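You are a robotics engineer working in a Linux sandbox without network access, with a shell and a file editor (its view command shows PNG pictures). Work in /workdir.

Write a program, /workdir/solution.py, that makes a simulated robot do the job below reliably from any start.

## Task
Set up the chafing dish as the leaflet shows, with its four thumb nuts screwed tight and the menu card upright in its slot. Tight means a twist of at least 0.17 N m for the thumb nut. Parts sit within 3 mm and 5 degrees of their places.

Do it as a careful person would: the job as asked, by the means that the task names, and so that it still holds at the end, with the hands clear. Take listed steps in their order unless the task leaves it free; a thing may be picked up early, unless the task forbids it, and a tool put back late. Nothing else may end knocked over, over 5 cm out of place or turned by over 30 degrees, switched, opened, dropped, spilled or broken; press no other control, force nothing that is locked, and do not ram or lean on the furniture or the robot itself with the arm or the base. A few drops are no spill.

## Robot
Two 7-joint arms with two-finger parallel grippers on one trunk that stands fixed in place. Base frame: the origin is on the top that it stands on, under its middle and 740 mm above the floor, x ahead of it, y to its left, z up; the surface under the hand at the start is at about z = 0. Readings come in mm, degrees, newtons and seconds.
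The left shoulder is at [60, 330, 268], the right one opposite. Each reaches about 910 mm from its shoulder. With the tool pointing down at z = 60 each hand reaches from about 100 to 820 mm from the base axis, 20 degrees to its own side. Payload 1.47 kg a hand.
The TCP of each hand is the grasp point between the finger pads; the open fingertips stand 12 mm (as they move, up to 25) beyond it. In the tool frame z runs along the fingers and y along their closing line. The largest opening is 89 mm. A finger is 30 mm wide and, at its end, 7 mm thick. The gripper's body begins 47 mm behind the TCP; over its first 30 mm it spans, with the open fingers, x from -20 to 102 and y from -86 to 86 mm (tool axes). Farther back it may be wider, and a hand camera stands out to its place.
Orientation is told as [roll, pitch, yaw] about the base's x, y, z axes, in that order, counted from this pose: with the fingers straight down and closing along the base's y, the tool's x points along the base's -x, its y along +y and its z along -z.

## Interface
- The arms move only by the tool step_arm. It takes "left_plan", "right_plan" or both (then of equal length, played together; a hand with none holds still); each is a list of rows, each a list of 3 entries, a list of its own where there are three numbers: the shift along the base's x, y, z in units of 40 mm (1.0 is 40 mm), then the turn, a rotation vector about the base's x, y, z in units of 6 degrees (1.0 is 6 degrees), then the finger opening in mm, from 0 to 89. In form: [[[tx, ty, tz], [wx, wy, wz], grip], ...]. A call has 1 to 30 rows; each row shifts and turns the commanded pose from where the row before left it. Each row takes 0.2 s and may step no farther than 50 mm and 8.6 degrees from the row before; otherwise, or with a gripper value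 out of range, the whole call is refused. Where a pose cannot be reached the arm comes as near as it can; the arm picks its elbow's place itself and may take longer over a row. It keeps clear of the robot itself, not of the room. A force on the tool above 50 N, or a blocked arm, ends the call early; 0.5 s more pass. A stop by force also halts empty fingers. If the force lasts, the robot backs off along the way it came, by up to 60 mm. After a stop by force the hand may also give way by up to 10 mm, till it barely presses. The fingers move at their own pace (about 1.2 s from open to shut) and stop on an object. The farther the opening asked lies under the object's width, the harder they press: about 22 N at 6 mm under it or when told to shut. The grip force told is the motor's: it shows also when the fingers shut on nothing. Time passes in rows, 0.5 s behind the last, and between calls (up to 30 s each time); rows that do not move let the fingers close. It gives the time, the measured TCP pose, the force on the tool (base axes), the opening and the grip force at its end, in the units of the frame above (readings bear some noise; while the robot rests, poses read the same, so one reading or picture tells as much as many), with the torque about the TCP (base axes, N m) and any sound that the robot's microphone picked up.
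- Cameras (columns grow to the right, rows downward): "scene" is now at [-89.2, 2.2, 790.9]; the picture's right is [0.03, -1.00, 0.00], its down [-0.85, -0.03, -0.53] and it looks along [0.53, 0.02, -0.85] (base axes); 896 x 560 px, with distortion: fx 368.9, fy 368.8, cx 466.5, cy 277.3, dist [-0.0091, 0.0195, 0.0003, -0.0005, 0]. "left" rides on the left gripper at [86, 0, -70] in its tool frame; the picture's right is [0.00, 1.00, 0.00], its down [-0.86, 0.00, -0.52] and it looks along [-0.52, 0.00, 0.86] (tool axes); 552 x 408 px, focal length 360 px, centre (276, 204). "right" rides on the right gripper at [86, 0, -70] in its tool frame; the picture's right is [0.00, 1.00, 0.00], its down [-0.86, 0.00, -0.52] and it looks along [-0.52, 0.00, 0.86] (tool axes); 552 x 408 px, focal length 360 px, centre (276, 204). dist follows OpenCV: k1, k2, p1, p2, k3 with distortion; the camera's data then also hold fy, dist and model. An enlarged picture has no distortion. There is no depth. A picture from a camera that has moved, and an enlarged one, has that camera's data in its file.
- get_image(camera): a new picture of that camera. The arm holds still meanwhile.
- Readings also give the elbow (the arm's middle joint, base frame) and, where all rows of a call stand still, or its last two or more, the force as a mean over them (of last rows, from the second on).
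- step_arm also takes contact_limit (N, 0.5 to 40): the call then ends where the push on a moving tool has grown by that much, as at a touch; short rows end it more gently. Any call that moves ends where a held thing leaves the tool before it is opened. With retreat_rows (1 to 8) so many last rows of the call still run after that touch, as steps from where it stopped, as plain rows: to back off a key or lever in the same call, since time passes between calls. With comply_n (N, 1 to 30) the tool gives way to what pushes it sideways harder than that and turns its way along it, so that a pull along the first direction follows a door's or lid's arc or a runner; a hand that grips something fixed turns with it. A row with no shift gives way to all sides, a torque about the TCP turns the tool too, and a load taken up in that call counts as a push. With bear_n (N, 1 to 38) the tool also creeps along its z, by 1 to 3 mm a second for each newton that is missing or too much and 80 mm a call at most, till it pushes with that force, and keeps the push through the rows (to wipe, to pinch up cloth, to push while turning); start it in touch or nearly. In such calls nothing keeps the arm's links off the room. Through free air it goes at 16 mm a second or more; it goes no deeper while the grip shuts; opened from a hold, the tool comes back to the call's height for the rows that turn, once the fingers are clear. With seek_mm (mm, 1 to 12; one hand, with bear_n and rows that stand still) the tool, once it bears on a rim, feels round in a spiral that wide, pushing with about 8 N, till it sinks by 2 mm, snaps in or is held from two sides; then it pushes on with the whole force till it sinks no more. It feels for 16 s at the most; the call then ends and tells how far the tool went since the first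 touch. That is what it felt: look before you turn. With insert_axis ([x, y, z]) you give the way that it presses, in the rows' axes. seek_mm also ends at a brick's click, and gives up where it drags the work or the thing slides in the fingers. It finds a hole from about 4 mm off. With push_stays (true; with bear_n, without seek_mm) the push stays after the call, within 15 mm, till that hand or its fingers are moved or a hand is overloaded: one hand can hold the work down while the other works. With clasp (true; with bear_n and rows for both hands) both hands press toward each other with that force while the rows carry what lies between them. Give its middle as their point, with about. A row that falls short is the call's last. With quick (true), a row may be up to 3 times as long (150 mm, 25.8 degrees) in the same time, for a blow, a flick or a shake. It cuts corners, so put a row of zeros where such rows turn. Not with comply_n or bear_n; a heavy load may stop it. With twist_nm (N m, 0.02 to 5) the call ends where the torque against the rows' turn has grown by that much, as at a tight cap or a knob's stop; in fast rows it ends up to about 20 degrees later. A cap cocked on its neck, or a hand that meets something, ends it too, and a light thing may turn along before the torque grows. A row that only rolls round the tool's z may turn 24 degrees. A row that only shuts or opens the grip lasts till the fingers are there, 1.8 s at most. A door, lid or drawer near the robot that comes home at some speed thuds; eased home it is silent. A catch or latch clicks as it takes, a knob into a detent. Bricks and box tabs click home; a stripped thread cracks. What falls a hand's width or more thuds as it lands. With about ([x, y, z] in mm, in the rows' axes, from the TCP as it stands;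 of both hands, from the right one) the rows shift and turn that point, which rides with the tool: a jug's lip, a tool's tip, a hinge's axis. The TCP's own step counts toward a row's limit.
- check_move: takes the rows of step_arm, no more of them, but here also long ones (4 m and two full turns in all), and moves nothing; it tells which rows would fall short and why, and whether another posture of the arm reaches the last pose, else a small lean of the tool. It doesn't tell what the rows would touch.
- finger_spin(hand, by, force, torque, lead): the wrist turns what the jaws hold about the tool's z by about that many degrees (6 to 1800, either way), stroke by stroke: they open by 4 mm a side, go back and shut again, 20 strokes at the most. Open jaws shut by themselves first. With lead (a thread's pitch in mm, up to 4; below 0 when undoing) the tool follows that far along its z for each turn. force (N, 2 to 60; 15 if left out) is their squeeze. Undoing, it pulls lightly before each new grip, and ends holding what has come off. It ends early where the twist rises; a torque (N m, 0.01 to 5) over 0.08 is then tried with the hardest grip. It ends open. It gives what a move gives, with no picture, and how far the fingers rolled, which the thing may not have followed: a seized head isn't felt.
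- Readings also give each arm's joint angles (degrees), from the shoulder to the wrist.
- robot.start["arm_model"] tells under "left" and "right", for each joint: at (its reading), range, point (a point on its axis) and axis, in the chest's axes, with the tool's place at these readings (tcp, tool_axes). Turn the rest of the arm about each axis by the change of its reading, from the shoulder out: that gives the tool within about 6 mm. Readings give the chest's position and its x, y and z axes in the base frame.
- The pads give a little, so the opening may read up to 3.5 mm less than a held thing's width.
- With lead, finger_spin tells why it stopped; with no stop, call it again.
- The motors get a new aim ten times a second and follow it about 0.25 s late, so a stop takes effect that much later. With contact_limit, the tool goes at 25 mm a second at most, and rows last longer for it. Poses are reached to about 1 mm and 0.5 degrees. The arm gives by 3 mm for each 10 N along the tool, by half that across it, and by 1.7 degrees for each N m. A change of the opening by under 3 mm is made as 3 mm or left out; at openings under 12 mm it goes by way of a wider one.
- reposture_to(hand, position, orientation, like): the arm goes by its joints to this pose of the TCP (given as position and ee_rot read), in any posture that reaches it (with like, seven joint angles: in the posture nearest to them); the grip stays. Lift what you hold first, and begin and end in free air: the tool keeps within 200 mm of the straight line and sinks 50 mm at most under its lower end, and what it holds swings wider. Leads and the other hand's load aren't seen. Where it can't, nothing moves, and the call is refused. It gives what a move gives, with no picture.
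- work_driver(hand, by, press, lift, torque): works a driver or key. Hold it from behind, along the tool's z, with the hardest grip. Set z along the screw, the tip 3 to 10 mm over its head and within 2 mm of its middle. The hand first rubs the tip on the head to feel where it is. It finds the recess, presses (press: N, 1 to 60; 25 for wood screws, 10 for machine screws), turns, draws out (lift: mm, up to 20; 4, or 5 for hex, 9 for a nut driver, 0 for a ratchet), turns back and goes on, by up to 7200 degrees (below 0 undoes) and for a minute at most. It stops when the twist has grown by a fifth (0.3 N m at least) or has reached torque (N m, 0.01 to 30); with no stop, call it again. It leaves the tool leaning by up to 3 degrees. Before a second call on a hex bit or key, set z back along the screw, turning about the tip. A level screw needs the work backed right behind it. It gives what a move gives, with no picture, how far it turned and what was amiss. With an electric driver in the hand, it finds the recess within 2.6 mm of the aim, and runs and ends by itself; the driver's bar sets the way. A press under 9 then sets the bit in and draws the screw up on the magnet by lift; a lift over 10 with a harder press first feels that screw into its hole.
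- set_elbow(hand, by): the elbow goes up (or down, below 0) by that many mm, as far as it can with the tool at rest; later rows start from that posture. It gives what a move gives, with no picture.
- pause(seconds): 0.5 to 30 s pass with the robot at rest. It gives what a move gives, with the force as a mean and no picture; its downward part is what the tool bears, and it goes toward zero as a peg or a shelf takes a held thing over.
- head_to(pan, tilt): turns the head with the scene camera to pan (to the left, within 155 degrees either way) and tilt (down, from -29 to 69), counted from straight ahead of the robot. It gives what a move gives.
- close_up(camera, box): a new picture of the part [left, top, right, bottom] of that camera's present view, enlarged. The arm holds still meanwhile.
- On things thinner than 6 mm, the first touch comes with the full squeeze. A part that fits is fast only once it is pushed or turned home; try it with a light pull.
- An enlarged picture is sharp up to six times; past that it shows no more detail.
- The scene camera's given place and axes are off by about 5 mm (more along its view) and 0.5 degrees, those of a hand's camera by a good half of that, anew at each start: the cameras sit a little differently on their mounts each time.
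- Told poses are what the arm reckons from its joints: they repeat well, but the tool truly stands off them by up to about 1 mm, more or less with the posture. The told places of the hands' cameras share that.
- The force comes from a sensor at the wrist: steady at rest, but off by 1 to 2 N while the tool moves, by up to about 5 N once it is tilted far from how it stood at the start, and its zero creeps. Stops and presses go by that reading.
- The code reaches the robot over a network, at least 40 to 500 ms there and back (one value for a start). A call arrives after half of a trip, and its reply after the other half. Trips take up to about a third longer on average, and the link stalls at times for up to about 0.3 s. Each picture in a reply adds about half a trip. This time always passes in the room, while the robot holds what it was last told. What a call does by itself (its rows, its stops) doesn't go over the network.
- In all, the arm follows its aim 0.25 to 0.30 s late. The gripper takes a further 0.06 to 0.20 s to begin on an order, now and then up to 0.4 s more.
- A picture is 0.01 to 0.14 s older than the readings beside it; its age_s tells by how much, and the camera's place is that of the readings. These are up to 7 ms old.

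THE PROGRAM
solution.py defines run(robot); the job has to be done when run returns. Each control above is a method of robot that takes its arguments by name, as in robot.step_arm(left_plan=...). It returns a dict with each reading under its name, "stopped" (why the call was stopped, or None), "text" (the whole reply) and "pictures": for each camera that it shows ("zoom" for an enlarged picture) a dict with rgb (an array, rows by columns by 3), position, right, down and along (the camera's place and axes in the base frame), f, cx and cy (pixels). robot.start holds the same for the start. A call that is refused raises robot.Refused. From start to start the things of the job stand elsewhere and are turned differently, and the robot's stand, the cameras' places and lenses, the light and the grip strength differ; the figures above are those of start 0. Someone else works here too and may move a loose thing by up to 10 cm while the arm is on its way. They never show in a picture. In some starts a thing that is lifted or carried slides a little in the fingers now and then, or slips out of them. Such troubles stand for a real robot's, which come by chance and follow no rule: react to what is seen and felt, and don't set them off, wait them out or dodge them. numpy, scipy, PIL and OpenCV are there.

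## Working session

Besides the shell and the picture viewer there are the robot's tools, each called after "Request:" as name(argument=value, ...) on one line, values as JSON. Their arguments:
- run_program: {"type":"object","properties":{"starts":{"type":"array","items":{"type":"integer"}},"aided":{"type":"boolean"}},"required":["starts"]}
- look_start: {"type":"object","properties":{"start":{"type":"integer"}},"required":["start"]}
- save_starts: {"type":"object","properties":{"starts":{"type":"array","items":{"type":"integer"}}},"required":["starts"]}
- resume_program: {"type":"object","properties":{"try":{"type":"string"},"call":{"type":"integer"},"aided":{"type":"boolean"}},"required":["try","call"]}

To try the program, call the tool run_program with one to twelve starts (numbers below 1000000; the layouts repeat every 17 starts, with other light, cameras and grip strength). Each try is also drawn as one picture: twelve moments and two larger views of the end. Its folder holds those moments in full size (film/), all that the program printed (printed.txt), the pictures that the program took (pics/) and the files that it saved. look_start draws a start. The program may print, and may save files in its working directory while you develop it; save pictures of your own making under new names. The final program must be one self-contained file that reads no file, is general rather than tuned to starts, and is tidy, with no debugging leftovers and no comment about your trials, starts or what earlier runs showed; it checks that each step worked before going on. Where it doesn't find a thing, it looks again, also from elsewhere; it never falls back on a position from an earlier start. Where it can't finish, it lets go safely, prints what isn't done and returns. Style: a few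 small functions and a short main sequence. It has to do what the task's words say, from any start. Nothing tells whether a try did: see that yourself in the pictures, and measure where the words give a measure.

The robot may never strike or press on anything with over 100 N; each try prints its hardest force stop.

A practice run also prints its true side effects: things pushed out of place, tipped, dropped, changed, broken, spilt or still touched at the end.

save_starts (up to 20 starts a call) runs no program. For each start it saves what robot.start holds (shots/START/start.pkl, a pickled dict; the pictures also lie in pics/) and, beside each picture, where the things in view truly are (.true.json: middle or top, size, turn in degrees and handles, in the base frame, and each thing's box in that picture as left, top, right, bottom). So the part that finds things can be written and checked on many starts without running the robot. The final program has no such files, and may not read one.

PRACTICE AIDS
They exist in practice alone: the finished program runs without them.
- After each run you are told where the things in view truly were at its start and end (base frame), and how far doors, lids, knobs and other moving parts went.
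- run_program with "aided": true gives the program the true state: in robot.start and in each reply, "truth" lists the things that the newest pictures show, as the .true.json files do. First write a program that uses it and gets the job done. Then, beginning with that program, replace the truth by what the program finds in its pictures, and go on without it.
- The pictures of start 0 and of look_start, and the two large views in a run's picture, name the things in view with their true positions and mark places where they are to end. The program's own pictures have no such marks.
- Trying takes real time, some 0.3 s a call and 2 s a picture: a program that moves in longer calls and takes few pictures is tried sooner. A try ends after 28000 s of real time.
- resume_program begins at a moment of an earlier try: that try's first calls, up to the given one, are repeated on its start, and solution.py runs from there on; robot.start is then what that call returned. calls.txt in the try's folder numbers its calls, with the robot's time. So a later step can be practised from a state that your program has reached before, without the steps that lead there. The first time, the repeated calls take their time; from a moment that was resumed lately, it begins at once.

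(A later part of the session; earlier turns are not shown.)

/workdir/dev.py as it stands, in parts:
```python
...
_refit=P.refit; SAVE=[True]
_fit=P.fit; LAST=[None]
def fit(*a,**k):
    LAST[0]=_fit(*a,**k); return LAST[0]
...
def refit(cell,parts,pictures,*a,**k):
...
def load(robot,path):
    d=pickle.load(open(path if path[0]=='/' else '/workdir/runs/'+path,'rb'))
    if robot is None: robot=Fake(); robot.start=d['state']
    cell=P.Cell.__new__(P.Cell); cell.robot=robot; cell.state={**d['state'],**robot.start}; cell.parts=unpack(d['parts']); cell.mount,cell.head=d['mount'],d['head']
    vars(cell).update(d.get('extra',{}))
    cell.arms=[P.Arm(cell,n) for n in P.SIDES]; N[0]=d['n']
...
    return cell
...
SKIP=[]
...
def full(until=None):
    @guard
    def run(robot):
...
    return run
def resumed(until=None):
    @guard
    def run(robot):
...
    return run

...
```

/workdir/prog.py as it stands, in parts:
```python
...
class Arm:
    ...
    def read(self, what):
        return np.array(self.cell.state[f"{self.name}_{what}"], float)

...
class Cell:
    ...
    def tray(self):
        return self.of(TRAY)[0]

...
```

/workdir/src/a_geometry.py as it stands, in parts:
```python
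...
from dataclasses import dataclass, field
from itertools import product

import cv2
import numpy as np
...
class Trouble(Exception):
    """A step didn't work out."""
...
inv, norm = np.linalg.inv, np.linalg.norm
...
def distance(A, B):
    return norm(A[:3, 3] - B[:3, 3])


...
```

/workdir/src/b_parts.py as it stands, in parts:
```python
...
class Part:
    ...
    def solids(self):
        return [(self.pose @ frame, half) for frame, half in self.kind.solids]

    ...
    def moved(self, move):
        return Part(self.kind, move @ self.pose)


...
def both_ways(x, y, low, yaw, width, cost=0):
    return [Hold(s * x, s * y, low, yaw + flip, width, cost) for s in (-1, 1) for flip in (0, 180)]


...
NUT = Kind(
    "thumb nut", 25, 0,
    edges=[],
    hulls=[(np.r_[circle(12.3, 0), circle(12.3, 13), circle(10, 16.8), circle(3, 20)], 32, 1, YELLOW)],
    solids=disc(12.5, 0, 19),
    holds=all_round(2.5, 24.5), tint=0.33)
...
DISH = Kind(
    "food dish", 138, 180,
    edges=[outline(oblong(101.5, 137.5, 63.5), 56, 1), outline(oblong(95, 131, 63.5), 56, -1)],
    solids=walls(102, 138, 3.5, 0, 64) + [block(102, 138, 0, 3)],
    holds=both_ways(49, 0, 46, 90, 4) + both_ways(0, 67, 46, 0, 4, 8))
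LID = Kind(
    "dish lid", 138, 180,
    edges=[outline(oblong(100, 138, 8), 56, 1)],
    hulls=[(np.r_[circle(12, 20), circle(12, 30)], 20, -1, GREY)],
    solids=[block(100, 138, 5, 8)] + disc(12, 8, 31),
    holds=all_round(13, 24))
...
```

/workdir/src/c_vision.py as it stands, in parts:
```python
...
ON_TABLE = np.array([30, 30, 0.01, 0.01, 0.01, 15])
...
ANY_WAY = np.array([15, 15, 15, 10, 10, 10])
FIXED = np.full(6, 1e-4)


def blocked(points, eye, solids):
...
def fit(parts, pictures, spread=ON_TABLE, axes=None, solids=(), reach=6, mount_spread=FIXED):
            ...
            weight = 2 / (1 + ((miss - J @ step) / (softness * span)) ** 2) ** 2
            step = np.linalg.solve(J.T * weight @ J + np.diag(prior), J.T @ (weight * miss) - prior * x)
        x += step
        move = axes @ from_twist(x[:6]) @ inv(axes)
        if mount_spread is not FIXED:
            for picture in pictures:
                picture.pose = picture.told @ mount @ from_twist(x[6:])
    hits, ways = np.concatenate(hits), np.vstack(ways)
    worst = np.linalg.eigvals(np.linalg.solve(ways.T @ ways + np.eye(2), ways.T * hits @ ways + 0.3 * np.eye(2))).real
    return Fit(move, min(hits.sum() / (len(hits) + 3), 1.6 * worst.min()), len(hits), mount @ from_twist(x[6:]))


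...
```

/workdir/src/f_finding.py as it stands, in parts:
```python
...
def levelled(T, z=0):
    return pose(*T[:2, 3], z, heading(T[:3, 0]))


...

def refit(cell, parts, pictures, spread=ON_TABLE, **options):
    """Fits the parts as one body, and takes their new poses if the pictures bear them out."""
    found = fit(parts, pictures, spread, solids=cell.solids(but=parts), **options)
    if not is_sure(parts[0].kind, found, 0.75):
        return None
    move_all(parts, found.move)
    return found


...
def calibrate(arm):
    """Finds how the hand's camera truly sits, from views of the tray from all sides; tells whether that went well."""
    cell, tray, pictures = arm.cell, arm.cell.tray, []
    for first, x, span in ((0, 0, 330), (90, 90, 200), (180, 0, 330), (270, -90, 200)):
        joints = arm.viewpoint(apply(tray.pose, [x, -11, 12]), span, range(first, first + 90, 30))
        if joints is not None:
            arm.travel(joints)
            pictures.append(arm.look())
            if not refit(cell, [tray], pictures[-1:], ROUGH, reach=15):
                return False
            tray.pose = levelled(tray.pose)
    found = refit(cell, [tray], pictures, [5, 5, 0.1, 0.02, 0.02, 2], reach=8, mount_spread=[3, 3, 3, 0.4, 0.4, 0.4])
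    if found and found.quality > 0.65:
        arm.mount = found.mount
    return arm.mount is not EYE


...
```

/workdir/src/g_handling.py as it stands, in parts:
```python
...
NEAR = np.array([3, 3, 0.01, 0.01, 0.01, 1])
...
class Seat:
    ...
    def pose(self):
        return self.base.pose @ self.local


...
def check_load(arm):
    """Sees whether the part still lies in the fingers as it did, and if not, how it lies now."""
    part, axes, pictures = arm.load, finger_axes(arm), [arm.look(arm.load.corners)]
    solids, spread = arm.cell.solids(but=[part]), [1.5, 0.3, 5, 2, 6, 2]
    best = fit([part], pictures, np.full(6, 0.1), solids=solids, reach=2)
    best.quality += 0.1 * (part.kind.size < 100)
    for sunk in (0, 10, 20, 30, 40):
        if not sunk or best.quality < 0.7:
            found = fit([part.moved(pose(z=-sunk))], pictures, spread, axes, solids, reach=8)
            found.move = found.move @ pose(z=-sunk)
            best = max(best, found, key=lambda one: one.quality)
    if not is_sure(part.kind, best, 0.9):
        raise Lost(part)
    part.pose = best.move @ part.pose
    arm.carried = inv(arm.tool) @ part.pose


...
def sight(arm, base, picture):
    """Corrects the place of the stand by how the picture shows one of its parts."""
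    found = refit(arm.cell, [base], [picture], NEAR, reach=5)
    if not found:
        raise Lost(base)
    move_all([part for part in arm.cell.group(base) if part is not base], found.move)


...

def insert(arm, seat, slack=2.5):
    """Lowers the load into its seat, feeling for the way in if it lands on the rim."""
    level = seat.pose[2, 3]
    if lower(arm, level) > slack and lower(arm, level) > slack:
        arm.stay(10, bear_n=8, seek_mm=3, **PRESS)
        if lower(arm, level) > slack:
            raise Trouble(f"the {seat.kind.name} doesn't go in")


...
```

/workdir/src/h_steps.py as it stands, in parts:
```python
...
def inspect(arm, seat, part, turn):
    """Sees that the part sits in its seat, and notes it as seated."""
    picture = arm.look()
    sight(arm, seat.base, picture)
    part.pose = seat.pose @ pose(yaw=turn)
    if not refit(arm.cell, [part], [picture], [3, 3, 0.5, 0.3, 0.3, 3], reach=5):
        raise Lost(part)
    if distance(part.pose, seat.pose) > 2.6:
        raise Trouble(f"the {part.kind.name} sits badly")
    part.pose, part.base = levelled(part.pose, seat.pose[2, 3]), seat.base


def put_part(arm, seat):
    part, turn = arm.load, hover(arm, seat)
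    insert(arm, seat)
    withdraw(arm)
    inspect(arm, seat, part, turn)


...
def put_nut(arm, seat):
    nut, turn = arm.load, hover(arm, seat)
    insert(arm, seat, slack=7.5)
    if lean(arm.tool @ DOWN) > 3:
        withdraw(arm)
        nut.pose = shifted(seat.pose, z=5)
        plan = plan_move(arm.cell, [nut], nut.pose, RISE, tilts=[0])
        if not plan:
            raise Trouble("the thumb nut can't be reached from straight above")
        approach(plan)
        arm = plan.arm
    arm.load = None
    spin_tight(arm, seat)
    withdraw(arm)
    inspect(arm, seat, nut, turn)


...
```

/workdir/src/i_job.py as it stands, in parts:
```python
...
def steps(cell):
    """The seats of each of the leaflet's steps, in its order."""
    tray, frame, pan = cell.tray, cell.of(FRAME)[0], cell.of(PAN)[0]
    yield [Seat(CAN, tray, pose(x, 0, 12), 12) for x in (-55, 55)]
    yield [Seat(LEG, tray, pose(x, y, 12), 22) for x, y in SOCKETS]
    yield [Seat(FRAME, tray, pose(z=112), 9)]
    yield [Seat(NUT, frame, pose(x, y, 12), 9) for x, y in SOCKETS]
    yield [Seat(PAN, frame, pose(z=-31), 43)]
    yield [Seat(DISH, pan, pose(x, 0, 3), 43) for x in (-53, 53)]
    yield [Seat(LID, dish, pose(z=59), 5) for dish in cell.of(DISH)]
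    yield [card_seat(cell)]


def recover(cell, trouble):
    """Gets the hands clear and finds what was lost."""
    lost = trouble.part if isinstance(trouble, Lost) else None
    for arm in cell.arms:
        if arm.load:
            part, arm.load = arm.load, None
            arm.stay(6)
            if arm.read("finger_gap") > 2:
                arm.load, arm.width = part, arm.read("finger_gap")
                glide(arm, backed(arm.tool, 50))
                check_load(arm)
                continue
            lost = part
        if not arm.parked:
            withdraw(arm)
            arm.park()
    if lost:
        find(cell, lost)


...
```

```bash
cd /workdir && cat dev.py ll.sh mo.py; cat asm.py qs.py
```

```text
"""dev harness: logging proxy, overlays, state pickles"""
import sys,time,pickle,os,traceback,importlib
import numpy as np, cv2
import prog as P
np.set_printoptions(precision=2,suppress=True,linewidth=200)
LOG=None; N=[0]; TRUTH={}
def log(*a):
    global LOG
    if LOG is None: LOG=open('log.txt','w')
    print(*a,file=LOG,flush=True)
def fmt(T):
    e=P.Rotation.from_matrix(T[:3,:3]).as_euler('xyz',degrees=True)
    return '(%.1f %.1f %.1f|%.1f %.1f %.1f)'%(*T[:3,3],*e)
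class Proxy:
    def __init__(s,robot): s.r=robot; s.start=robot.start; s.Refused=robot.Refused; s.t0=time.time(); s.keep(robot.start)
    def keep(s,r):
        for t in r.get('truth') or []:
            if isinstance(t,dict): TRUTH.setdefault('last',[]).append(t)
    def __getattr__(s,name):
        def f(**k):
            N[0]+=1; d={}
            for a,v in k.items():
                if a.endswith('_plan'):
                    v2=np.array([r[0]+r[1] for r in v]).sum(0)*[40,40,40,6,6,6]; d[a[0]]=f'{len(v)}x{v2.round(1)} g{v[-1][2]:.0f}'
                elif a in('like','orientation','position','box'): d[a[:3]]=np.round(v).astype(int).tolist()
                else: d[a]=v
            head=f'#{N[0]} {name} '+' '.join(f'{a}={v}' for a,v in d.items())
            try: r=getattr(s.r,name)(**k)
            except s.r.Refused as e: log(head,'REFUSED',e); raise
            h=k.get('hand') or ('left' if 'left_plan' in k else 'right' if 'right_plan' in k else None)
            TRUTH['last']=[]; s.keep(r)
            if h:
                extra=[l for l in r['text'].split('\n') if not any(l.startswith(p) for p in('time','left_','right_','chest','head pan','truth'))]
                if 'leant' in r['text']: log('== LEANT')
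                log(head,f"\n     t{r.get('time')}/{time.time()-s.t0:.0f}",r.get(h+'_position'),r.get(h+'_ee_rot'),'F',r.get(h+'_force'),'M',r.get(h+'_wrist_torque'),'gap',r.get(h+'_finger_gap'),r.get(h+'_finger_force'),*extra)
            else: log(head)
            return r
        return f
def draw(im,pic,parts,col,solids=()):
    for u,v in pic.edges(parts,solids)[1]:
        if abs(u)<5000 and abs(v)<5000: cv2.circle(im,(int((u-.5)*16),int((v-.5)*16)),14,col,-1,cv2.LINE_AA,4)
_init=P.Picture.__init__
def init(s,data,*a,**k):
    _init(s,data,*a,**k); s.im=data['rgb'][:,:,::-1].copy(); s.n=N[0]; s.args=({k:v for k,v in data.items()},a); s.truth=TRUTH.get('last') or []
P.Picture.__init__=init
_refit=P.refit; SAVE=[True]
_fit=P.fit; LAST=[None]
def fit(*a,**k):
    LAST[0]=_fit(*a,**k); return LAST[0]
P.fit=fit
def near(part,truth):
    c=P.apply(P.inv(part.pose),part.corners); c=P.apply(part.pose,(c.min(0)+c.max(0))/2)
    t=[a for a in truth if a.get('name','').endswith(part.kind.name)]
    if not t: return ''
    a=min(t,key=lambda a:P.norm(c-a['centre'])); per=part.kind.period or 1
    return f"err{(c-a['centre']).round(1)} yaw{(P.heading(part.pose[:3,0])-a['yaw']+per/2)%per-per/2:.1f} tilt{a['tilt']}"
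def refit(cell,parts,pictures,*a,**k):
    before=[p.moved(P.EYE) for p in parts]; t=time.time()
    if SAVE[0]:
        os.makedirs('o',exist_ok=True)
        if SAVE[0]=='all': pickle.dump(dict(parts=pack(before),others=pack([p for p in cell.parts if p not in parts]),pics=[p.args for p in pictures],a=a,k=k),open(f'o/{N[0]:04d}_{parts[0].kind.name.split()[-1]}.pkl','wb'))
    r=_refit(cell,parts,pictures,*a,**k); f=LAST[0]
    after=[p.moved(f.move) for p in before]
    log('   fit',parts[0].kind.name,len(parts),'OK' if r else 'FAIL',f'q{f.quality:.2f} n{f.count}',fmt(after[0].pose),'d',after[0].pose[:3,3]-before[0].pose[:3,3],P.turn_between(P.EYE,f.move),near(after[0],pictures[-1].truth),f'{time.time()-t:.1f}s',*(['mount',fmt(f.mount)] if 'mount_spread' in k else []))
    if SAVE[0]:
        for pic in pictures:
            draw(pic.im,pic,after,(0,0,255) if r else (255,0,255),cell.solids(but=parts)); cv2.imwrite(f'o/{pic.n:04d}.jpg',pic.im)
    return r
P.refit=refit
KINDS={k.name:k for k in vars(P).values() if isinstance(k,P.Kind)}
def pack(parts): return [dict(vars(p),kind=p.kind.name,base=parts.index(p.base) if p.base in parts else None) for p in parts]
def unpack(ps):
    out=[P.Part(KINDS[p['kind']],p['pose']) for p in ps]
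    for q,p in zip(out,ps):
        vars(q).update({k:v for k,v in p.items() if k not in('kind','base','seated')})
        if p.get('base') is not None: q.base=out[p['base']]
    return out
def save(cell,name):
    os.makedirs('s',exist_ok=True)
    d=dict(parts=pack(cell.parts),mount=cell.mount,head=cell.head,state={k:v for k,v in cell.state.items() if k not in('pictures','truth')},n=N[0],
      arms=[(a.mount,a.opening,cell.parts.index(a.load) if a.load else None,a.carried,a.width,a.source) for a in cell.arms],extra={k:v for k,v in vars(cell).items() if k not in('robot','state','parts','arms','mount','head')})
    pickle.dump(d,open(f's/{name}.pkl','wb')); log('== SAVED',name,'at call',N[0])
class Fake:
    Refused=Exception
def load(robot,path):
    d=pickle.load(open(path if path[0]=='/' else '/workdir/runs/'+path,'rb'))
    if robot is None: robot=Fake(); robot.start=d['state']
    cell=P.Cell.__new__(P.Cell); cell.robot=robot; cell.state={**d['state'],**robot.start}; cell.parts=unpack(d['parts']); cell.mount,cell.head=d['mount'],d['head']
    vars(cell).update(d.get('extra',{}))
    cell.arms=[P.Arm(cell,n) for n in P.SIDES]; N[0]=d['n']
    for a,(m,o,l,c,*w) in zip(cell.arms,d['arms']): a.width=(w or [0])[0]; a.source=w[1] if len(w)>1 else P.EYE; a.mount,a.opening,a.load,a.carried=m,o,None if l is None else cell.parts[l],c
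    return cell
def guard(fn):
    def run(robot):
        try: fn(Proxy(robot))
        except Exception as e:
            log(traceback.format_exc()); print('EXC',repr(e))
    return run
def resume(robot):
    """loads the saved state whose time is that of robot.start"""
    import glob
    k=os.getcwd().split('_start')[-1].split('_')[0]
    best=None
    for f in sorted(glob.glob(f'/workdir/runs/*_start{k}/s/*.pkl'),reverse=True):
        st=pickle.load(open(f,'rb'))['state']
        e=sum(abs(np.array(st[h+'_joint angles'])-robot.start[h+'_joint angles']).sum() for h in P.SIDES)+abs(st['time']-robot.start['time'])*.2
        if best is None or e<best[0]: best=e,f
    log('resume',best); return load(robot,best[1])

_plan=P.plan_move
def plan_move(cell,parts,goal,*a,**k):
    t=time.time(); plan=_plan(cell,parts,goal,*a,**k)
    if plan: log('== PLAN',plan.part.kind.name,plan.arm.name,round(plan.cost),list(vars(plan.hold).values())[:4],'tilt',round(P.lean(plan.grasp@P.DOWN)),plan.joints.round(),round(time.time()-t,1))
    else: log('== NO PLAN',parts[0].kind.name,fmt(goal),round(time.time()-t,1))
    return plan
P.plan_move=plan_move
_detect=P.detect
def detect(cell,group,picture,area,*a,**k):
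    t=time.time(); r=_detect(cell,group,picture,area,*a,**k)
    log('   detect',group[0].kind.name,np.round(area),[fmt(T) for T in r[:4]],f'{time.time()-t:.1f}s')
    if SAVE[0]:
        os.makedirs('o',exist_ok=True)
        for T in r: draw(picture.im,picture,[p.moved(T) for p in group],(0,255,0))
        cv2.imwrite(f'o/{picture.n:04d}.jpg',picture.im)
        if SAVE[0]=='all': pickle.dump(dict(parts=pack(group),others=pack(cell.parts),pics=[picture.args],a=(area,*a),k=k),open(f'o/{picture.n:04d}_detect.pkl','wb'))
    return r
P.detect=detect

def _print(*a): log('== PRINT',*a)
def filled(cell,seat): return any(p.base is seat.base and P.distance(p.pose,seat.pose)<12 for p in cell.of(seat.kind))
SKIP=[]
def job(cell,until=None):
    for i,seats in enumerate(P.steps(cell)):
        todo=[s for s in seats if not filled(cell,s)]
        if not todo or seats[0].kind.name.split()[-1] in SKIP: continue
        if not any(a.load for a in cell.arms): P.review(cell); save(cell,seats[0].kind.name.split()[-1])
        if seats[0].kind is until: return
        for seat in sorted(todo,key=lambda s:-P.norm(s.pose[:2,3])):
            P.fill(cell,seat); log('== DONE',seat.kind.name,'call',N[0],'t',cell.state['time'])
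def full(until=None):
    @guard
    def run(robot):
        P.print=_print; SAVE[0]='all'; cell=P.Cell(robot); P.get_ready(cell); job(cell,until)
    return run
def resumed(until=None):
    @guard
    def run(robot):
        P.print=_print; SAVE[0]='all'; job(resume(robot),until)
    return run

_check=P.check_load
def check_load(arm):
    before=arm.load.moved(P.EYE); pics=[]; look=arm.look
    def spy(*a): pics.append(look(*a)); return pics[-1]
    arm.look=spy; ok=False
    try: _check(arm); ok=True
    finally:
        del arm.look
        if pics:
            pic,part=pics[0],arm.load; solids=arm.cell.solids(but=[part]); f=_fit([part],[pic],np.full(6,.01),solids=solids,reach=1)
            log('   load',part.kind.name,'OK' if ok else 'FAIL',f'q{f.quality:.2f} n{f.count}',fmt(part.pose),'d',part.pose[:3,3]-before.pose[:3,3],P.turn_between(before.pose,part.pose),near(part,pic.truth))
            draw(pic.im,pic,[part],(0,0,255) if ok else (255,0,255),solids); cv2.imwrite(f'o/{pic.n:04d}.jpg',pic.im)
            pickle.dump(dict(parts=pack([before]),others=pack([p for p in arm.cell.parts if p is not part]),pics=[pic.args],a=([1.5,.3,5,2,6,2],),k=dict(axes=P.finger_axes(arm),reach=8)),open(f'o/{pic.n:04d}_load.pkl','wb'))
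P.check_load=check_load
# ll.sh RUN FROM TO : compact log of calls FROM..TO
awk -v a=$2 -v b=$3 '/^#/{n=substr($1,2)+0} n>=a&&n<=b' /workdir/runs/$1/log.txt | sed -e 's/ *\(left\|right\) joints allow[^]]*\]//' -e 's/; the commanded pose is now the measured one//' -e 's/stopped in row \([0-9]*\) ([a-z]* hand):/STOP\1/' -e 's/the force on the tool changed by as much as was asked/touch/' -e 's/step_arm //' -e 's/reposture_to hand=/rep /' -e 's/pos=.*lik=//' -e 's/close_up camera=/pic /' -e 's/ box=.*//' -e 's/, / /g' -e 's/ M \[[^]]*\]//' -e 's/\/[0-9]* \[/ [/' -e 's/ [0-9.]*s$//' -e 's/  */ /g' | awk '/^#/{if(l)print l; l=$0; next} /^ t[0-9]/{l=l" ->"$0; next} {if(l)print l; l=""; print}END{if(l)print l}' | cut -c1-${W:-260}
"""mo.py RUN n1 n2 ... : montage of overlay pictures -> v/a.png"""
import sys,cv2,numpy as np,os
run=sys.argv[1]; ims=[]
for a in sys.argv[2:]:
    if '_' in a: run=a; continue
    im=cv2.imread(f'/workdir/runs/{run}/o/{int(a):04d}.jpg'); h=int(os.environ.get('H',408))
    im=cv2.resize(im,(im.shape[1]*h//im.shape[0],h),interpolation=cv2.INTER_AREA); cv2.putText(im,a,(4,16),0,.6,(0,255,255),2); ims.append(im)
n=int(os.environ.get('N',2)); rows=[np.hstack(ims[i:i+n]) for i in range(0,len(ims),n)]; w=max(r.shape[1] for r in rows)
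cv2.imwrite('/workdir/v/a.png',np.vstack([np.pad(r,((0,0),(0,w-r.shape[1]),(0,0))) for r in rows]))
"""offline: a cell with the kit at its true places, built up to a step"""
import dev,pickle
from prog import *
from tv import truth
np.set_printoptions(precision=1,suppress=True,linewidth=200)
class R:
    Refused=Exception
    start={'pictures':{'scene':None},**{f'{h}_joint angles':PARKED for h in SIDES}}
def true_part(t):
    k=dev.KINDS[t['name'].replace('square ','')]
    T=pose(t['centre'][0],t['centre'][1],t['foot_top_z'][0],t['yaw'])
    return Part(k,T@pose(y=11) if k is TRAY else T)
def built(i,until):
    cell=Cell(R()); cell.parts=[true_part(t) for t in truth(i)]
    card=cell.of(CARD)[0]; cell.parts.append(Part(RACK,levelled(card.pose@pose(-95))))
    while len(cell.of(NUT))<4: cell.parts.append(Part(NUT,cell.of(NUT)[0].pose@pose(40)))
    for seats in steps(cell):
        if seats[0].kind is until: return cell,seats
        for s,p in zip(seats,cell.of(seats[0].kind)): p.pose,p.base=s.pose,s.base
    return cell,None
"""qs.py glob... : quality of recorded fits, by kind"""
from rec import *
from multiprocessing import Pool
def one(f):
    d=rec(f); solids=[s for p in d['others'] for s in p.solids]
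    if 'mount_spread' in d['k']: return None
    r=fit(d['parts'],d['pics'][:1],*d['a'],solids=solids,**d['k'])
    tag=d['parts'][0].kind.name.split()[-1]+(f"+{len(d['parts'])//4}" if len(d['parts'])>1 else '')+('^' if d['parts'][0].pose[2,3]>6 else '')
    return tag,r.quality,r.count,f
if __name__=='__main__':
    fs=[f for g in sys.argv[1:] for f in sorted(glob.glob(f'runs/{g}/o/*.pkl')) if 'detect' not in f]
    R=[r for r in Pool(2).map(one,fs) if r]
    for tag in sorted(set(r[0] for r in R)):
        a=sorted((r[1],r[2],r[3]) for r in R if r[0]==tag)
        print(f'{tag:9} n{len(a):3} med {a[len(a)//2][0]:.2f} low',' '.join(f"{q:.2f}/{n}({f.split('start')[1].replace('/o/',':')[:7].rstrip('_')})" for q,n,f in a[:5]))
```

View /workdir/start0/pics/000_scene.png

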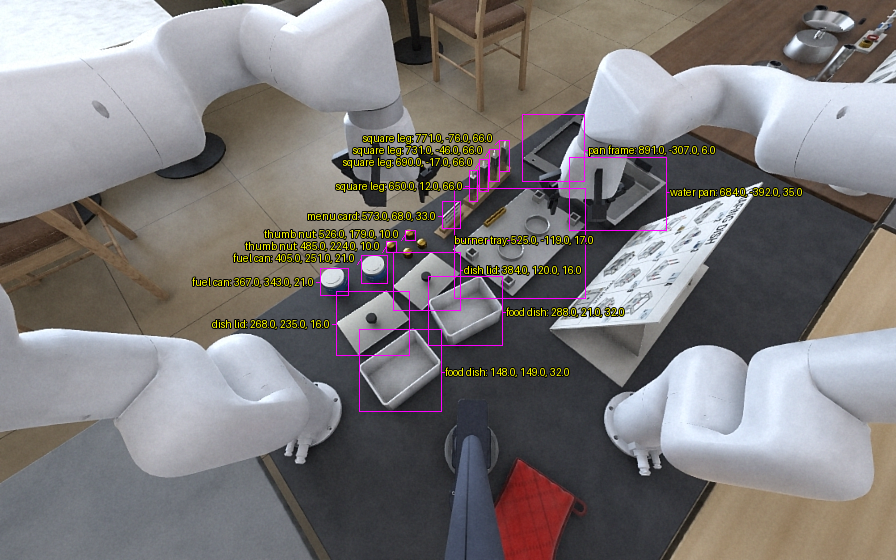

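```bash
cd /workdir && ls runs | tail -30; cat rec.py hits.py tv.py; ls shots | tr '\n' ' '; df -h . | tail -1
```

```text
014_start5
015_start1
015_start13
015_start22
015_start5
016_start13
016_start30
016_start39
016_start5
017_start13
017_start30
017_start39
017_start5
018_start1
019_start0
019_start10
019_start3
019_start4
019_start6
019_start7
019_start8
019_start9
020_start0
020_start1
020_start3
020_start9
021_start1
021_start4
021_start5
021_start9
"""offline access to recorded fits"""
import dev,pickle,glob,sys,cv2,numpy as np
from prog import *
import prog as P
def rec(f):
    d=pickle.load(open(f,'rb')); d['parts']=dev.unpack(d['parts']); d['others']=dev.unpack(d['others']); d['pics']=[Picture(a,*b) for a,b in d['pics']]; return d
def show(ims,n=3,out='v/a.png',s=1):
    ims=[cv2.resize(a,(int(552*s),int(408*s)),interpolation=cv2.INTER_AREA if s<1 else cv2.INTER_CUBIC) for a in ims]
    while len(ims)%n: ims.append(0*ims[0])
    cv2.imwrite(out,np.vstack([np.hstack(ims[i:i+n]) for i in range(0,len(ims),n)]))
def side(pic,T,R,Z,s=8):
    """picture laid on the plane through the part's axis that faces the camera (x>0 toward the camera) and across it"""
    e=apply(inv(T),pic.pose[:3,3]); a=heading(e); out=[]
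    for b in (a,a+90):
        X,Zs=np.meshgrid(np.arange(-R,R,1/s),np.arange(Z[1],Z[0],-1/s))
        uv=(pic.project(apply(T@pose(yaw=b),np.stack([X,0*X,Zs],-1)))-.5).astype('f')
        im=cv2.remap(pic.im,uv,None,cv2.INTER_CUBIC)
        for x in range(-R,R,5):
            for z in range(0,Z[1],5): cv2.circle(im,(int((x+R)*s),int((Z[1]-z)*s)),1+(x%10==0 and z%10==0),(0,0,255),-1)
        out.append(im)
    return out
def lp(f,cal=pickle.load(open('/workdir/cal0.pkl','rb'))):
    p=pickle.load(open(f,'rb')); st=p['state']; h=min(('left','right'),key=lambda h:norm(np.array(st[h+'_position'])-p['position']))
    return Picture(p,from_twist(cal[h=='left']))
if __name__=='__main__':
    ims=[]
    for f in sys.argv[1:]:
        d=rec(f); k=dict(d['k']); solids=[s for p in d['others'] for s in p.solids]
        r=fit(d['parts'],d['pics'],*d['a'],solids=solids,**k); after=[p.moved(r.move) for p in d['parts']]
        print(f[-30:],f'q{r.quality:.2f} n{r.count}',dev.fmt(after[0].pose),(after[0].pose-d['parts'][0].pose)[:3,3],turn_between(EYE,r.move))
        dev.draw(d['pics'][-1].im,d['pics'][-1],after,(0,0,255),solids); ims.append(d['pics'][-1].im)
    show(ims,4 if len(ims)>6 else 3,s=.75 if len(ims)>6 else 1)
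"""hits.py pkl... : refit recorded fits, draw hits (green) and misses (red)"""
from rec import *
import os
def redo(f,spread=None,**kw):
    d=rec(f if f[0]=='r' else glob.glob(f'runs/{f}*.pkl')[0]); k={**d['k'],**kw}; solids=[s for p in d['others'] for s in p.solids]
    a=d['a'] if spread is None else (spread,)
    r=fit(d['parts'],d['pics'],*a,solids=solids,**k); after=[p.moved(r.move) for p in d['parts']]; ims=[]; qs=[]
    for pic in d['pics']:
        pts,n,off,found=pic.match(after,1,solids); hit=found&(abs(off)<np.maximum(.7,1.1/pic.scale(pts))); qs.append(f'{hit.sum()}/{len(hit)}')
        for (u,v),h in zip(pic.project(pts),hit): cv2.circle(pic.im,(int((u-.5)*16),int((v-.5)*16)),22,(0,255,0) if h else (0,0,255),-1,cv2.LINE_AA,4)
        ims.append(pic.im)
    print(f[-26:],f'q{r.quality:.2f}',*qs,dev.fmt(after[0].pose),(after[0].pose-d['parts'][0].pose)[:3,3],turn_between(EYE,r.move))
    return ims
def mont(ims,n=2,h=408):
    ims=[cv2.resize(im,(im.shape[1]*h//im.shape[0],h),interpolation=cv2.INTER_AREA) for im in ims]
    rows=[np.hstack(ims[i:i+n]) for i in range(0,len(ims),n)]; w=max(r.shape[1] for r in rows)
    cv2.imwrite('/workdir/v/a.png',np.vstack([np.pad(r,((0,0),(0,w-r.shape[1]),(0,0))) for r in rows]))
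if __name__=='__main__': mont([im for f in sys.argv[1:] for im in redo(f)],int(os.environ.get('N',2)),int(os.environ.get('H',408)))
import sys,time,pickle,json
from prog import *
def draw(im,pic,kind,T,col=(0,0,255),solids=(),s=1):
    for u,v in pic.edges(kind,T,solids)[1]*s:
        if abs(u)<5000 and abs(v)<5000: cv2.circle(im,(int(u),int(v)),1,col,-1)
def truth(i):
    d={}
    for c in ['scene','left','right']:
        for t in json.load(open(f'/workdir/shots/{i%17}/pics/000_{c}.true.json'))['things']: d[(t['name'],tuple(t['centre']))]=t
    return list(d.values())
if __name__=='__main__':
  ims=[]
  for i in map(int,sys.argv[1:]):
    d=pickle.load(open(f'runs/008_start{i}/scene.pkl','rb'))[3]; pic=Picture(d); im=d['rgb'][:,:,::-1].copy(); tr=truth(i)
    for kind,n in {**KIT,EASEL:1}.items():
        t=time.time(); c=search(kind,pic,(50,1000,-550,650),count=n+3); t=time.time()-t
        F=[fit(kind,T,[pic],np.array([30,30,4,.5,.5,15]),reach=10) for T in c]; out=[]
        for f in F:
            ctr=apply(f.pose,[0,-11,0] if kind is TRAY else [0,0,0]); e=min([norm(ctr[:2]-a['centre'][:2]) for a in tr if a['name']==kind.name] or [-1])
            out.append(f'{f.quality:.2f}/{e:.0f}')
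        for f in sorted(F,key=lambda f:-f.quality)[:n]: draw(im,pic,kind,f.pose)
        print(i,kind.name,f'{t:.1f}s',*out)
    ims.append(im)
  cv2.imwrite('v/a.png',np.vstack([np.hstack(ims[k:k+2]) for k in range(0,len(ims),2)]))
0 1 10 11 12 13 14 15 16 2 3 4 5 6 7 8 9 /dev/vda        252G  4.2G   78G   6% /
```

```bash
cd /workdir && python - <<'E'
import re
def sub(f,a,b):
    s=open(f).read(); assert s.count(a)==1,(f,a,s.count(a)); open(f,'w').write(s.replace(a,b))
sub('src/i_job.py','pose(z=112), 9)','pose(z=112), 21)')
sub('src/i_job.py','pose(x, 0, 3), 43)','pose(x, 0, 3), 67)')
sub('src/b_parts.py','both_ways(49, 0, 46, 90, 4) + both_ways(0, 67, 46, 0, 4, 8))','''both_ways(49, 0, 46, 90, 4) + both_ways(49, 43, 46, 90, 4, 8) + both_ways(49, -43, 46, 90, 4, 8)
    + both_ways(0, 67, 46, 0, 4, 25))''')
sub('src/c_vision.py','''    worst = np.linalg.eigvals(np.linalg.solve(ways.T @ ways + np.eye(2), ways.T * hits @ ways + 0.3 * np.eye(2))).real
''','''    worst = np.linalg.eigvals(np.linalg.solve(ways.T @ ways + 3 * np.eye(2), ways.T * hits @ ways + 1.2 * np.eye(2))).real
''')
sub('src/f_finding.py','''def refit(cell, parts, pictures, spread=ON_TABLE, **options):
    """Fits the parts as one body, and takes their new poses if the pictures bear them out."""
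    found = fit(parts, pictures, spread, solids=cell.solids(but=parts), **options)
''','''def refit(cell, parts, pictures, spread=ON_TABLE, axes=None, reach=6):
    """Fits the parts as one body, and takes their new poses if the pictures bear them out."""
    found = fit(parts, pictures, spread, axes, cell.solids(but=parts), 2.5)
    if found.quality < 0.8:
        found = max(found, fit(parts, pictures, spread, axes, cell.solids(but=parts), reach), key=QUALITY)
''')
sub('src/f_finding.py','''    found = refit(cell, [tray], pictures, [5, 5, 0.1, 0.02, 0.02, 2], reach=8, mount_spread=[3, 3, 3, 0.4, 0.4, 0.4])
    if found and found.quality > 0.65:
        arm.mount = found.mount
''','''    found = fit([tray], pictures, [5, 5, 0.1, 0.02, 0.02, 2], None, cell.solids([tray]), 8, [3, 3, 3, 0.4, 0.4, 0.4])
    if found.quality > 0.65:
        arm.mount, tray.pose = found.mount, levelled(found.move @ tray.pose)
''')
sub('src/c_vision.py','FIXED = np.full(6, 1e-4)\n','FIXED = np.full(6, 1e-4)\nQUALITY = attrgetter("quality")\n')
sub('src/a_geometry.py','from itertools import product\n','from itertools import product\nfrom operator import attrgetter\n')
sub('src/g_handling.py','''    solids, spread = arm.cell.solids(but=[part]), [1.5, 0.3, 5, 2, 6, 2]
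    best = fit([part], pictures, np.full(6, 0.1), solids=solids, reach=2)
    best.quality += 0.1 * (part.kind.size < 100)
    for sunk in (0, 10, 20, 30, 40):
        if not sunk or best.quality < 0.7:
            found = fit([part.moved(pose(z=-sunk))], pictures, spread, axes, solids, reach=8)
            found.move = found.move @ pose(z=-sunk)
            best = max(best, found, key=lambda one: one.quality)
''','''    solids, small = arm.cell.solids(but=[part]), part.kind.size < 100
    best = fit([part], pictures, np.full(6, 0.1), solids=solids, reach=2)
    best.quality += 0.1 * small
    slips = product((0, 10, 20, 30, 40), [0], (0, -12, 12)) if small else product([0], (0, -6, 6), (0, -7, 7, -16, 16))
    for sunk, roll, pitch in slips:
        slip = axes @ pose(0, 0, -sunk, 0, pitch, roll) @ inv(axes)
        found = fit([part.moved(slip)], pictures, [1.5, 0.3, 5, 3, 6, 2], axes, solids, 8)
        found.move = found.move @ slip
        best = max(best, found, key=QUALITY)
        if best.quality > 0.72:
            break
''')
sub('src/g_handling.py','''    found = refit(arm.cell, [base], [picture], NEAR, reach=5)
''','''    if arm.load:
        picture.fingers += [(frame, half + 4) for frame, half in arm.load.solids]
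    found = refit(arm.cell, [base], [picture], NEAR)
''')
sub('src/g_handling.py','''def insert(arm, seat, slack=2.5):
    """Lowers the load into its seat, feeling for the way in if it lands on the rim."""
    level = seat.pose[2, 3]
''','''def insert(arm, seat):
    """Lowers the load into its seat, feeling for the way in if it lands on the rim."""
    level, slack = seat.pose[2, 3], {LID: 2.5, NUT: 7.5}.get(seat.kind, 5)
''')
sub('src/h_steps.py','insert(arm, seat, slack=7.5)','insert(arm, seat)')
sub('src/h_steps.py','''    if distance(part.pose, seat.pose) > 2.6:
        raise Trouble(f"the {part.kind.name} sits badly")
    part.pose, part.base = levelled(part.pose, seat.pose[2, 3]), seat.base
''','''    loose = part.kind is DISH
    if distance(part.pose, seat.pose) > (2.3 if loose else 4.5):
        raise Trouble(f"the {part.kind.name} sits badly")
    part.pose, part.base = levelled(part.pose, seat.pose[2, 3]) if loose else seat.pose @ pose(yaw=turn), seat.base
''')
sub('dev.py','''def fit(*a,**k):
    LAST[0]=_fit(*a,**k); return LAST[0]''','''def fit(*a,**k):
    LAST[0]=_fit(*a,**k); LAST.append(LAST[0]); return LAST[0]''')
sub('dev.py',"r=_refit(cell,parts,pictures,*a,**k); f=LAST[0]","del LAST[1:]; r=_refit(cell,parts,pictures,*a,**k); f=max(LAST[1:],key=P.QUALITY)")
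E
sh build.sh; grep -H "SAVED" runs/02[01]_*/log.txt | sed 's/log.txt:== SAVED//' | tr '\n' ';'
```

```text
runs/020_start0/ can at call 29;runs/020_start0/ leg at call 97;runs/020_start1/ can at call 29;runs/020_start1/ leg at call 86;runs/020_start1/ frame at call 207;runs/020_start3/ can at call 28;runs/020_start3/ leg at call 79;runs/020_start9/ can at call 28;runs/020_start9/ leg at call 91;runs/020_start9/ frame at call 201;runs/020_start9/ nut at call 239;runs/021_start1/ leg at call 29;runs/021_start1/ frame at call 136;runs/021_start1/ pan at call 163;runs/021_start4/ leg at call 29;runs/021_start4/ frame at call 132;runs/021_start5/ leg at call 28;runs/021_start5/ frame at call 133;runs/021_start5/ pan at call 162;runs/021_start5/ dish at call 200;runs/021_start9/ leg at call 28;runs/021_start9/ frame at call 136;runs/021_start9/ pan at call 168;runs/021_start9/ dish at call 207;
```

```bash
cd /workdir && cat > solution.py <<'E'
import sys; sys.path.insert(0,'/workdir')
import dev
dev.SKIP[:]=['can','nut']
run=dev.resumed()
E
ls runs/021_start9; tail -3 runs/021_start9/calls.txt | cut -c1-200
```

```text
calls.txt
film
film.png
log.txt
o
pics
printed.txt
s
solution.py
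286 442.4 s reposture_to
287 442.5 s close_up
288 445.9 s reposture_to
```

Request:
resume_program(try="021_start9", call=207, aided=true)

```text
start 9: the program ran to its end; ended at 455 s after 87 calls; force stops 0; side effects: cd lid1 is still touched; picture: runs/022_start9/film.png
truly, at the start (base frame, mm): burner tray middle [528.0, -102.0, 17.0], turned 128.0 degrees; square leg middle [759.0, -58.0, 66.0], turned 131.0 degrees; square leg middle [726.0, -20.0, 66.0], turned 131.0 degrees; square leg middle [694.0, 17.0, 66.0], turned 131.0 degrees; square leg middle [661.0, 55.0, 66.0], turned 131.0 degrees; fuel can middle [438.0, 278.0, 21.0], turned 126.0 degrees; fuel can middle [298.0, 343.0, 21.0], turned 174.0 degrees; pan frame middle [890.0, -272.0, 6.0], turned 138.0 degrees; water pan middle [714.0, -397.0, 35.0], turned 138.0 degrees; food dish middle [275.0, 17.0, 32.0], turned -133.0 degrees; dish lid middle [388.0, 115.0, 16.0], turned -135.0 degrees; food dish middle [95.0, 70.0, 32.0], turned -138.0 degrees; dish lid middle [225.0, 212.0, 16.0], turned -143.0 degrees; menu card middle [599.0, 127.0, 33.0], turned 131.0 degrees; thumb nut middle [527.0, 188.0, 10.0], turned 146.0 degrees; thumb nut middle [487.0, 232.0, 10.0], turned 157.0 degrees
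truly, at the end (base frame, mm): burner tray middle [527.0, -102.0, 17.0], turned 128.0 degrees; square leg middle [386.0, -38.0, 73.0], turned -142.0 degrees; square leg middle [556.0, -253.0, 73.0], turned 38.0 degrees; square leg middle [481.0, 36.0, 73.0], turned 128.0 degrees; square leg middle [650.0, -179.0, 73.0], turned 128.0 degrees; fuel can middle [438.0, 278.0, 21.0], turned 126.0 degrees; fuel can middle [298.0, 343.0, 21.0], turned 174.0 degrees; pan frame middle [519.0, -108.0, 118.0], turned 128.0 degrees; water pan middle [517.0, -108.0, 116.0], turned -52.0 degrees; food dish middle [551.0, -149.0, 117.0], turned 128.0 degrees; dish lid middle [388.0, 115.0, 16.0], turned -135.0 degrees; food dish middle [484.0, -67.0, 117.0], turned -52.0 degrees; dish lid middle [550.0, -148.0, 230.0], turned 129.0 degrees; menu card middle [599.0, 127.0, 33.0], turned 131.0 degrees; thumb nut middle [527.0, 188.0, 10.0], turned 146.0 degrees; thumb nut middle [487.0, 232.0, 10.0], turned 157.0 degrees
EXC Trouble("the food dish can't be found")
```

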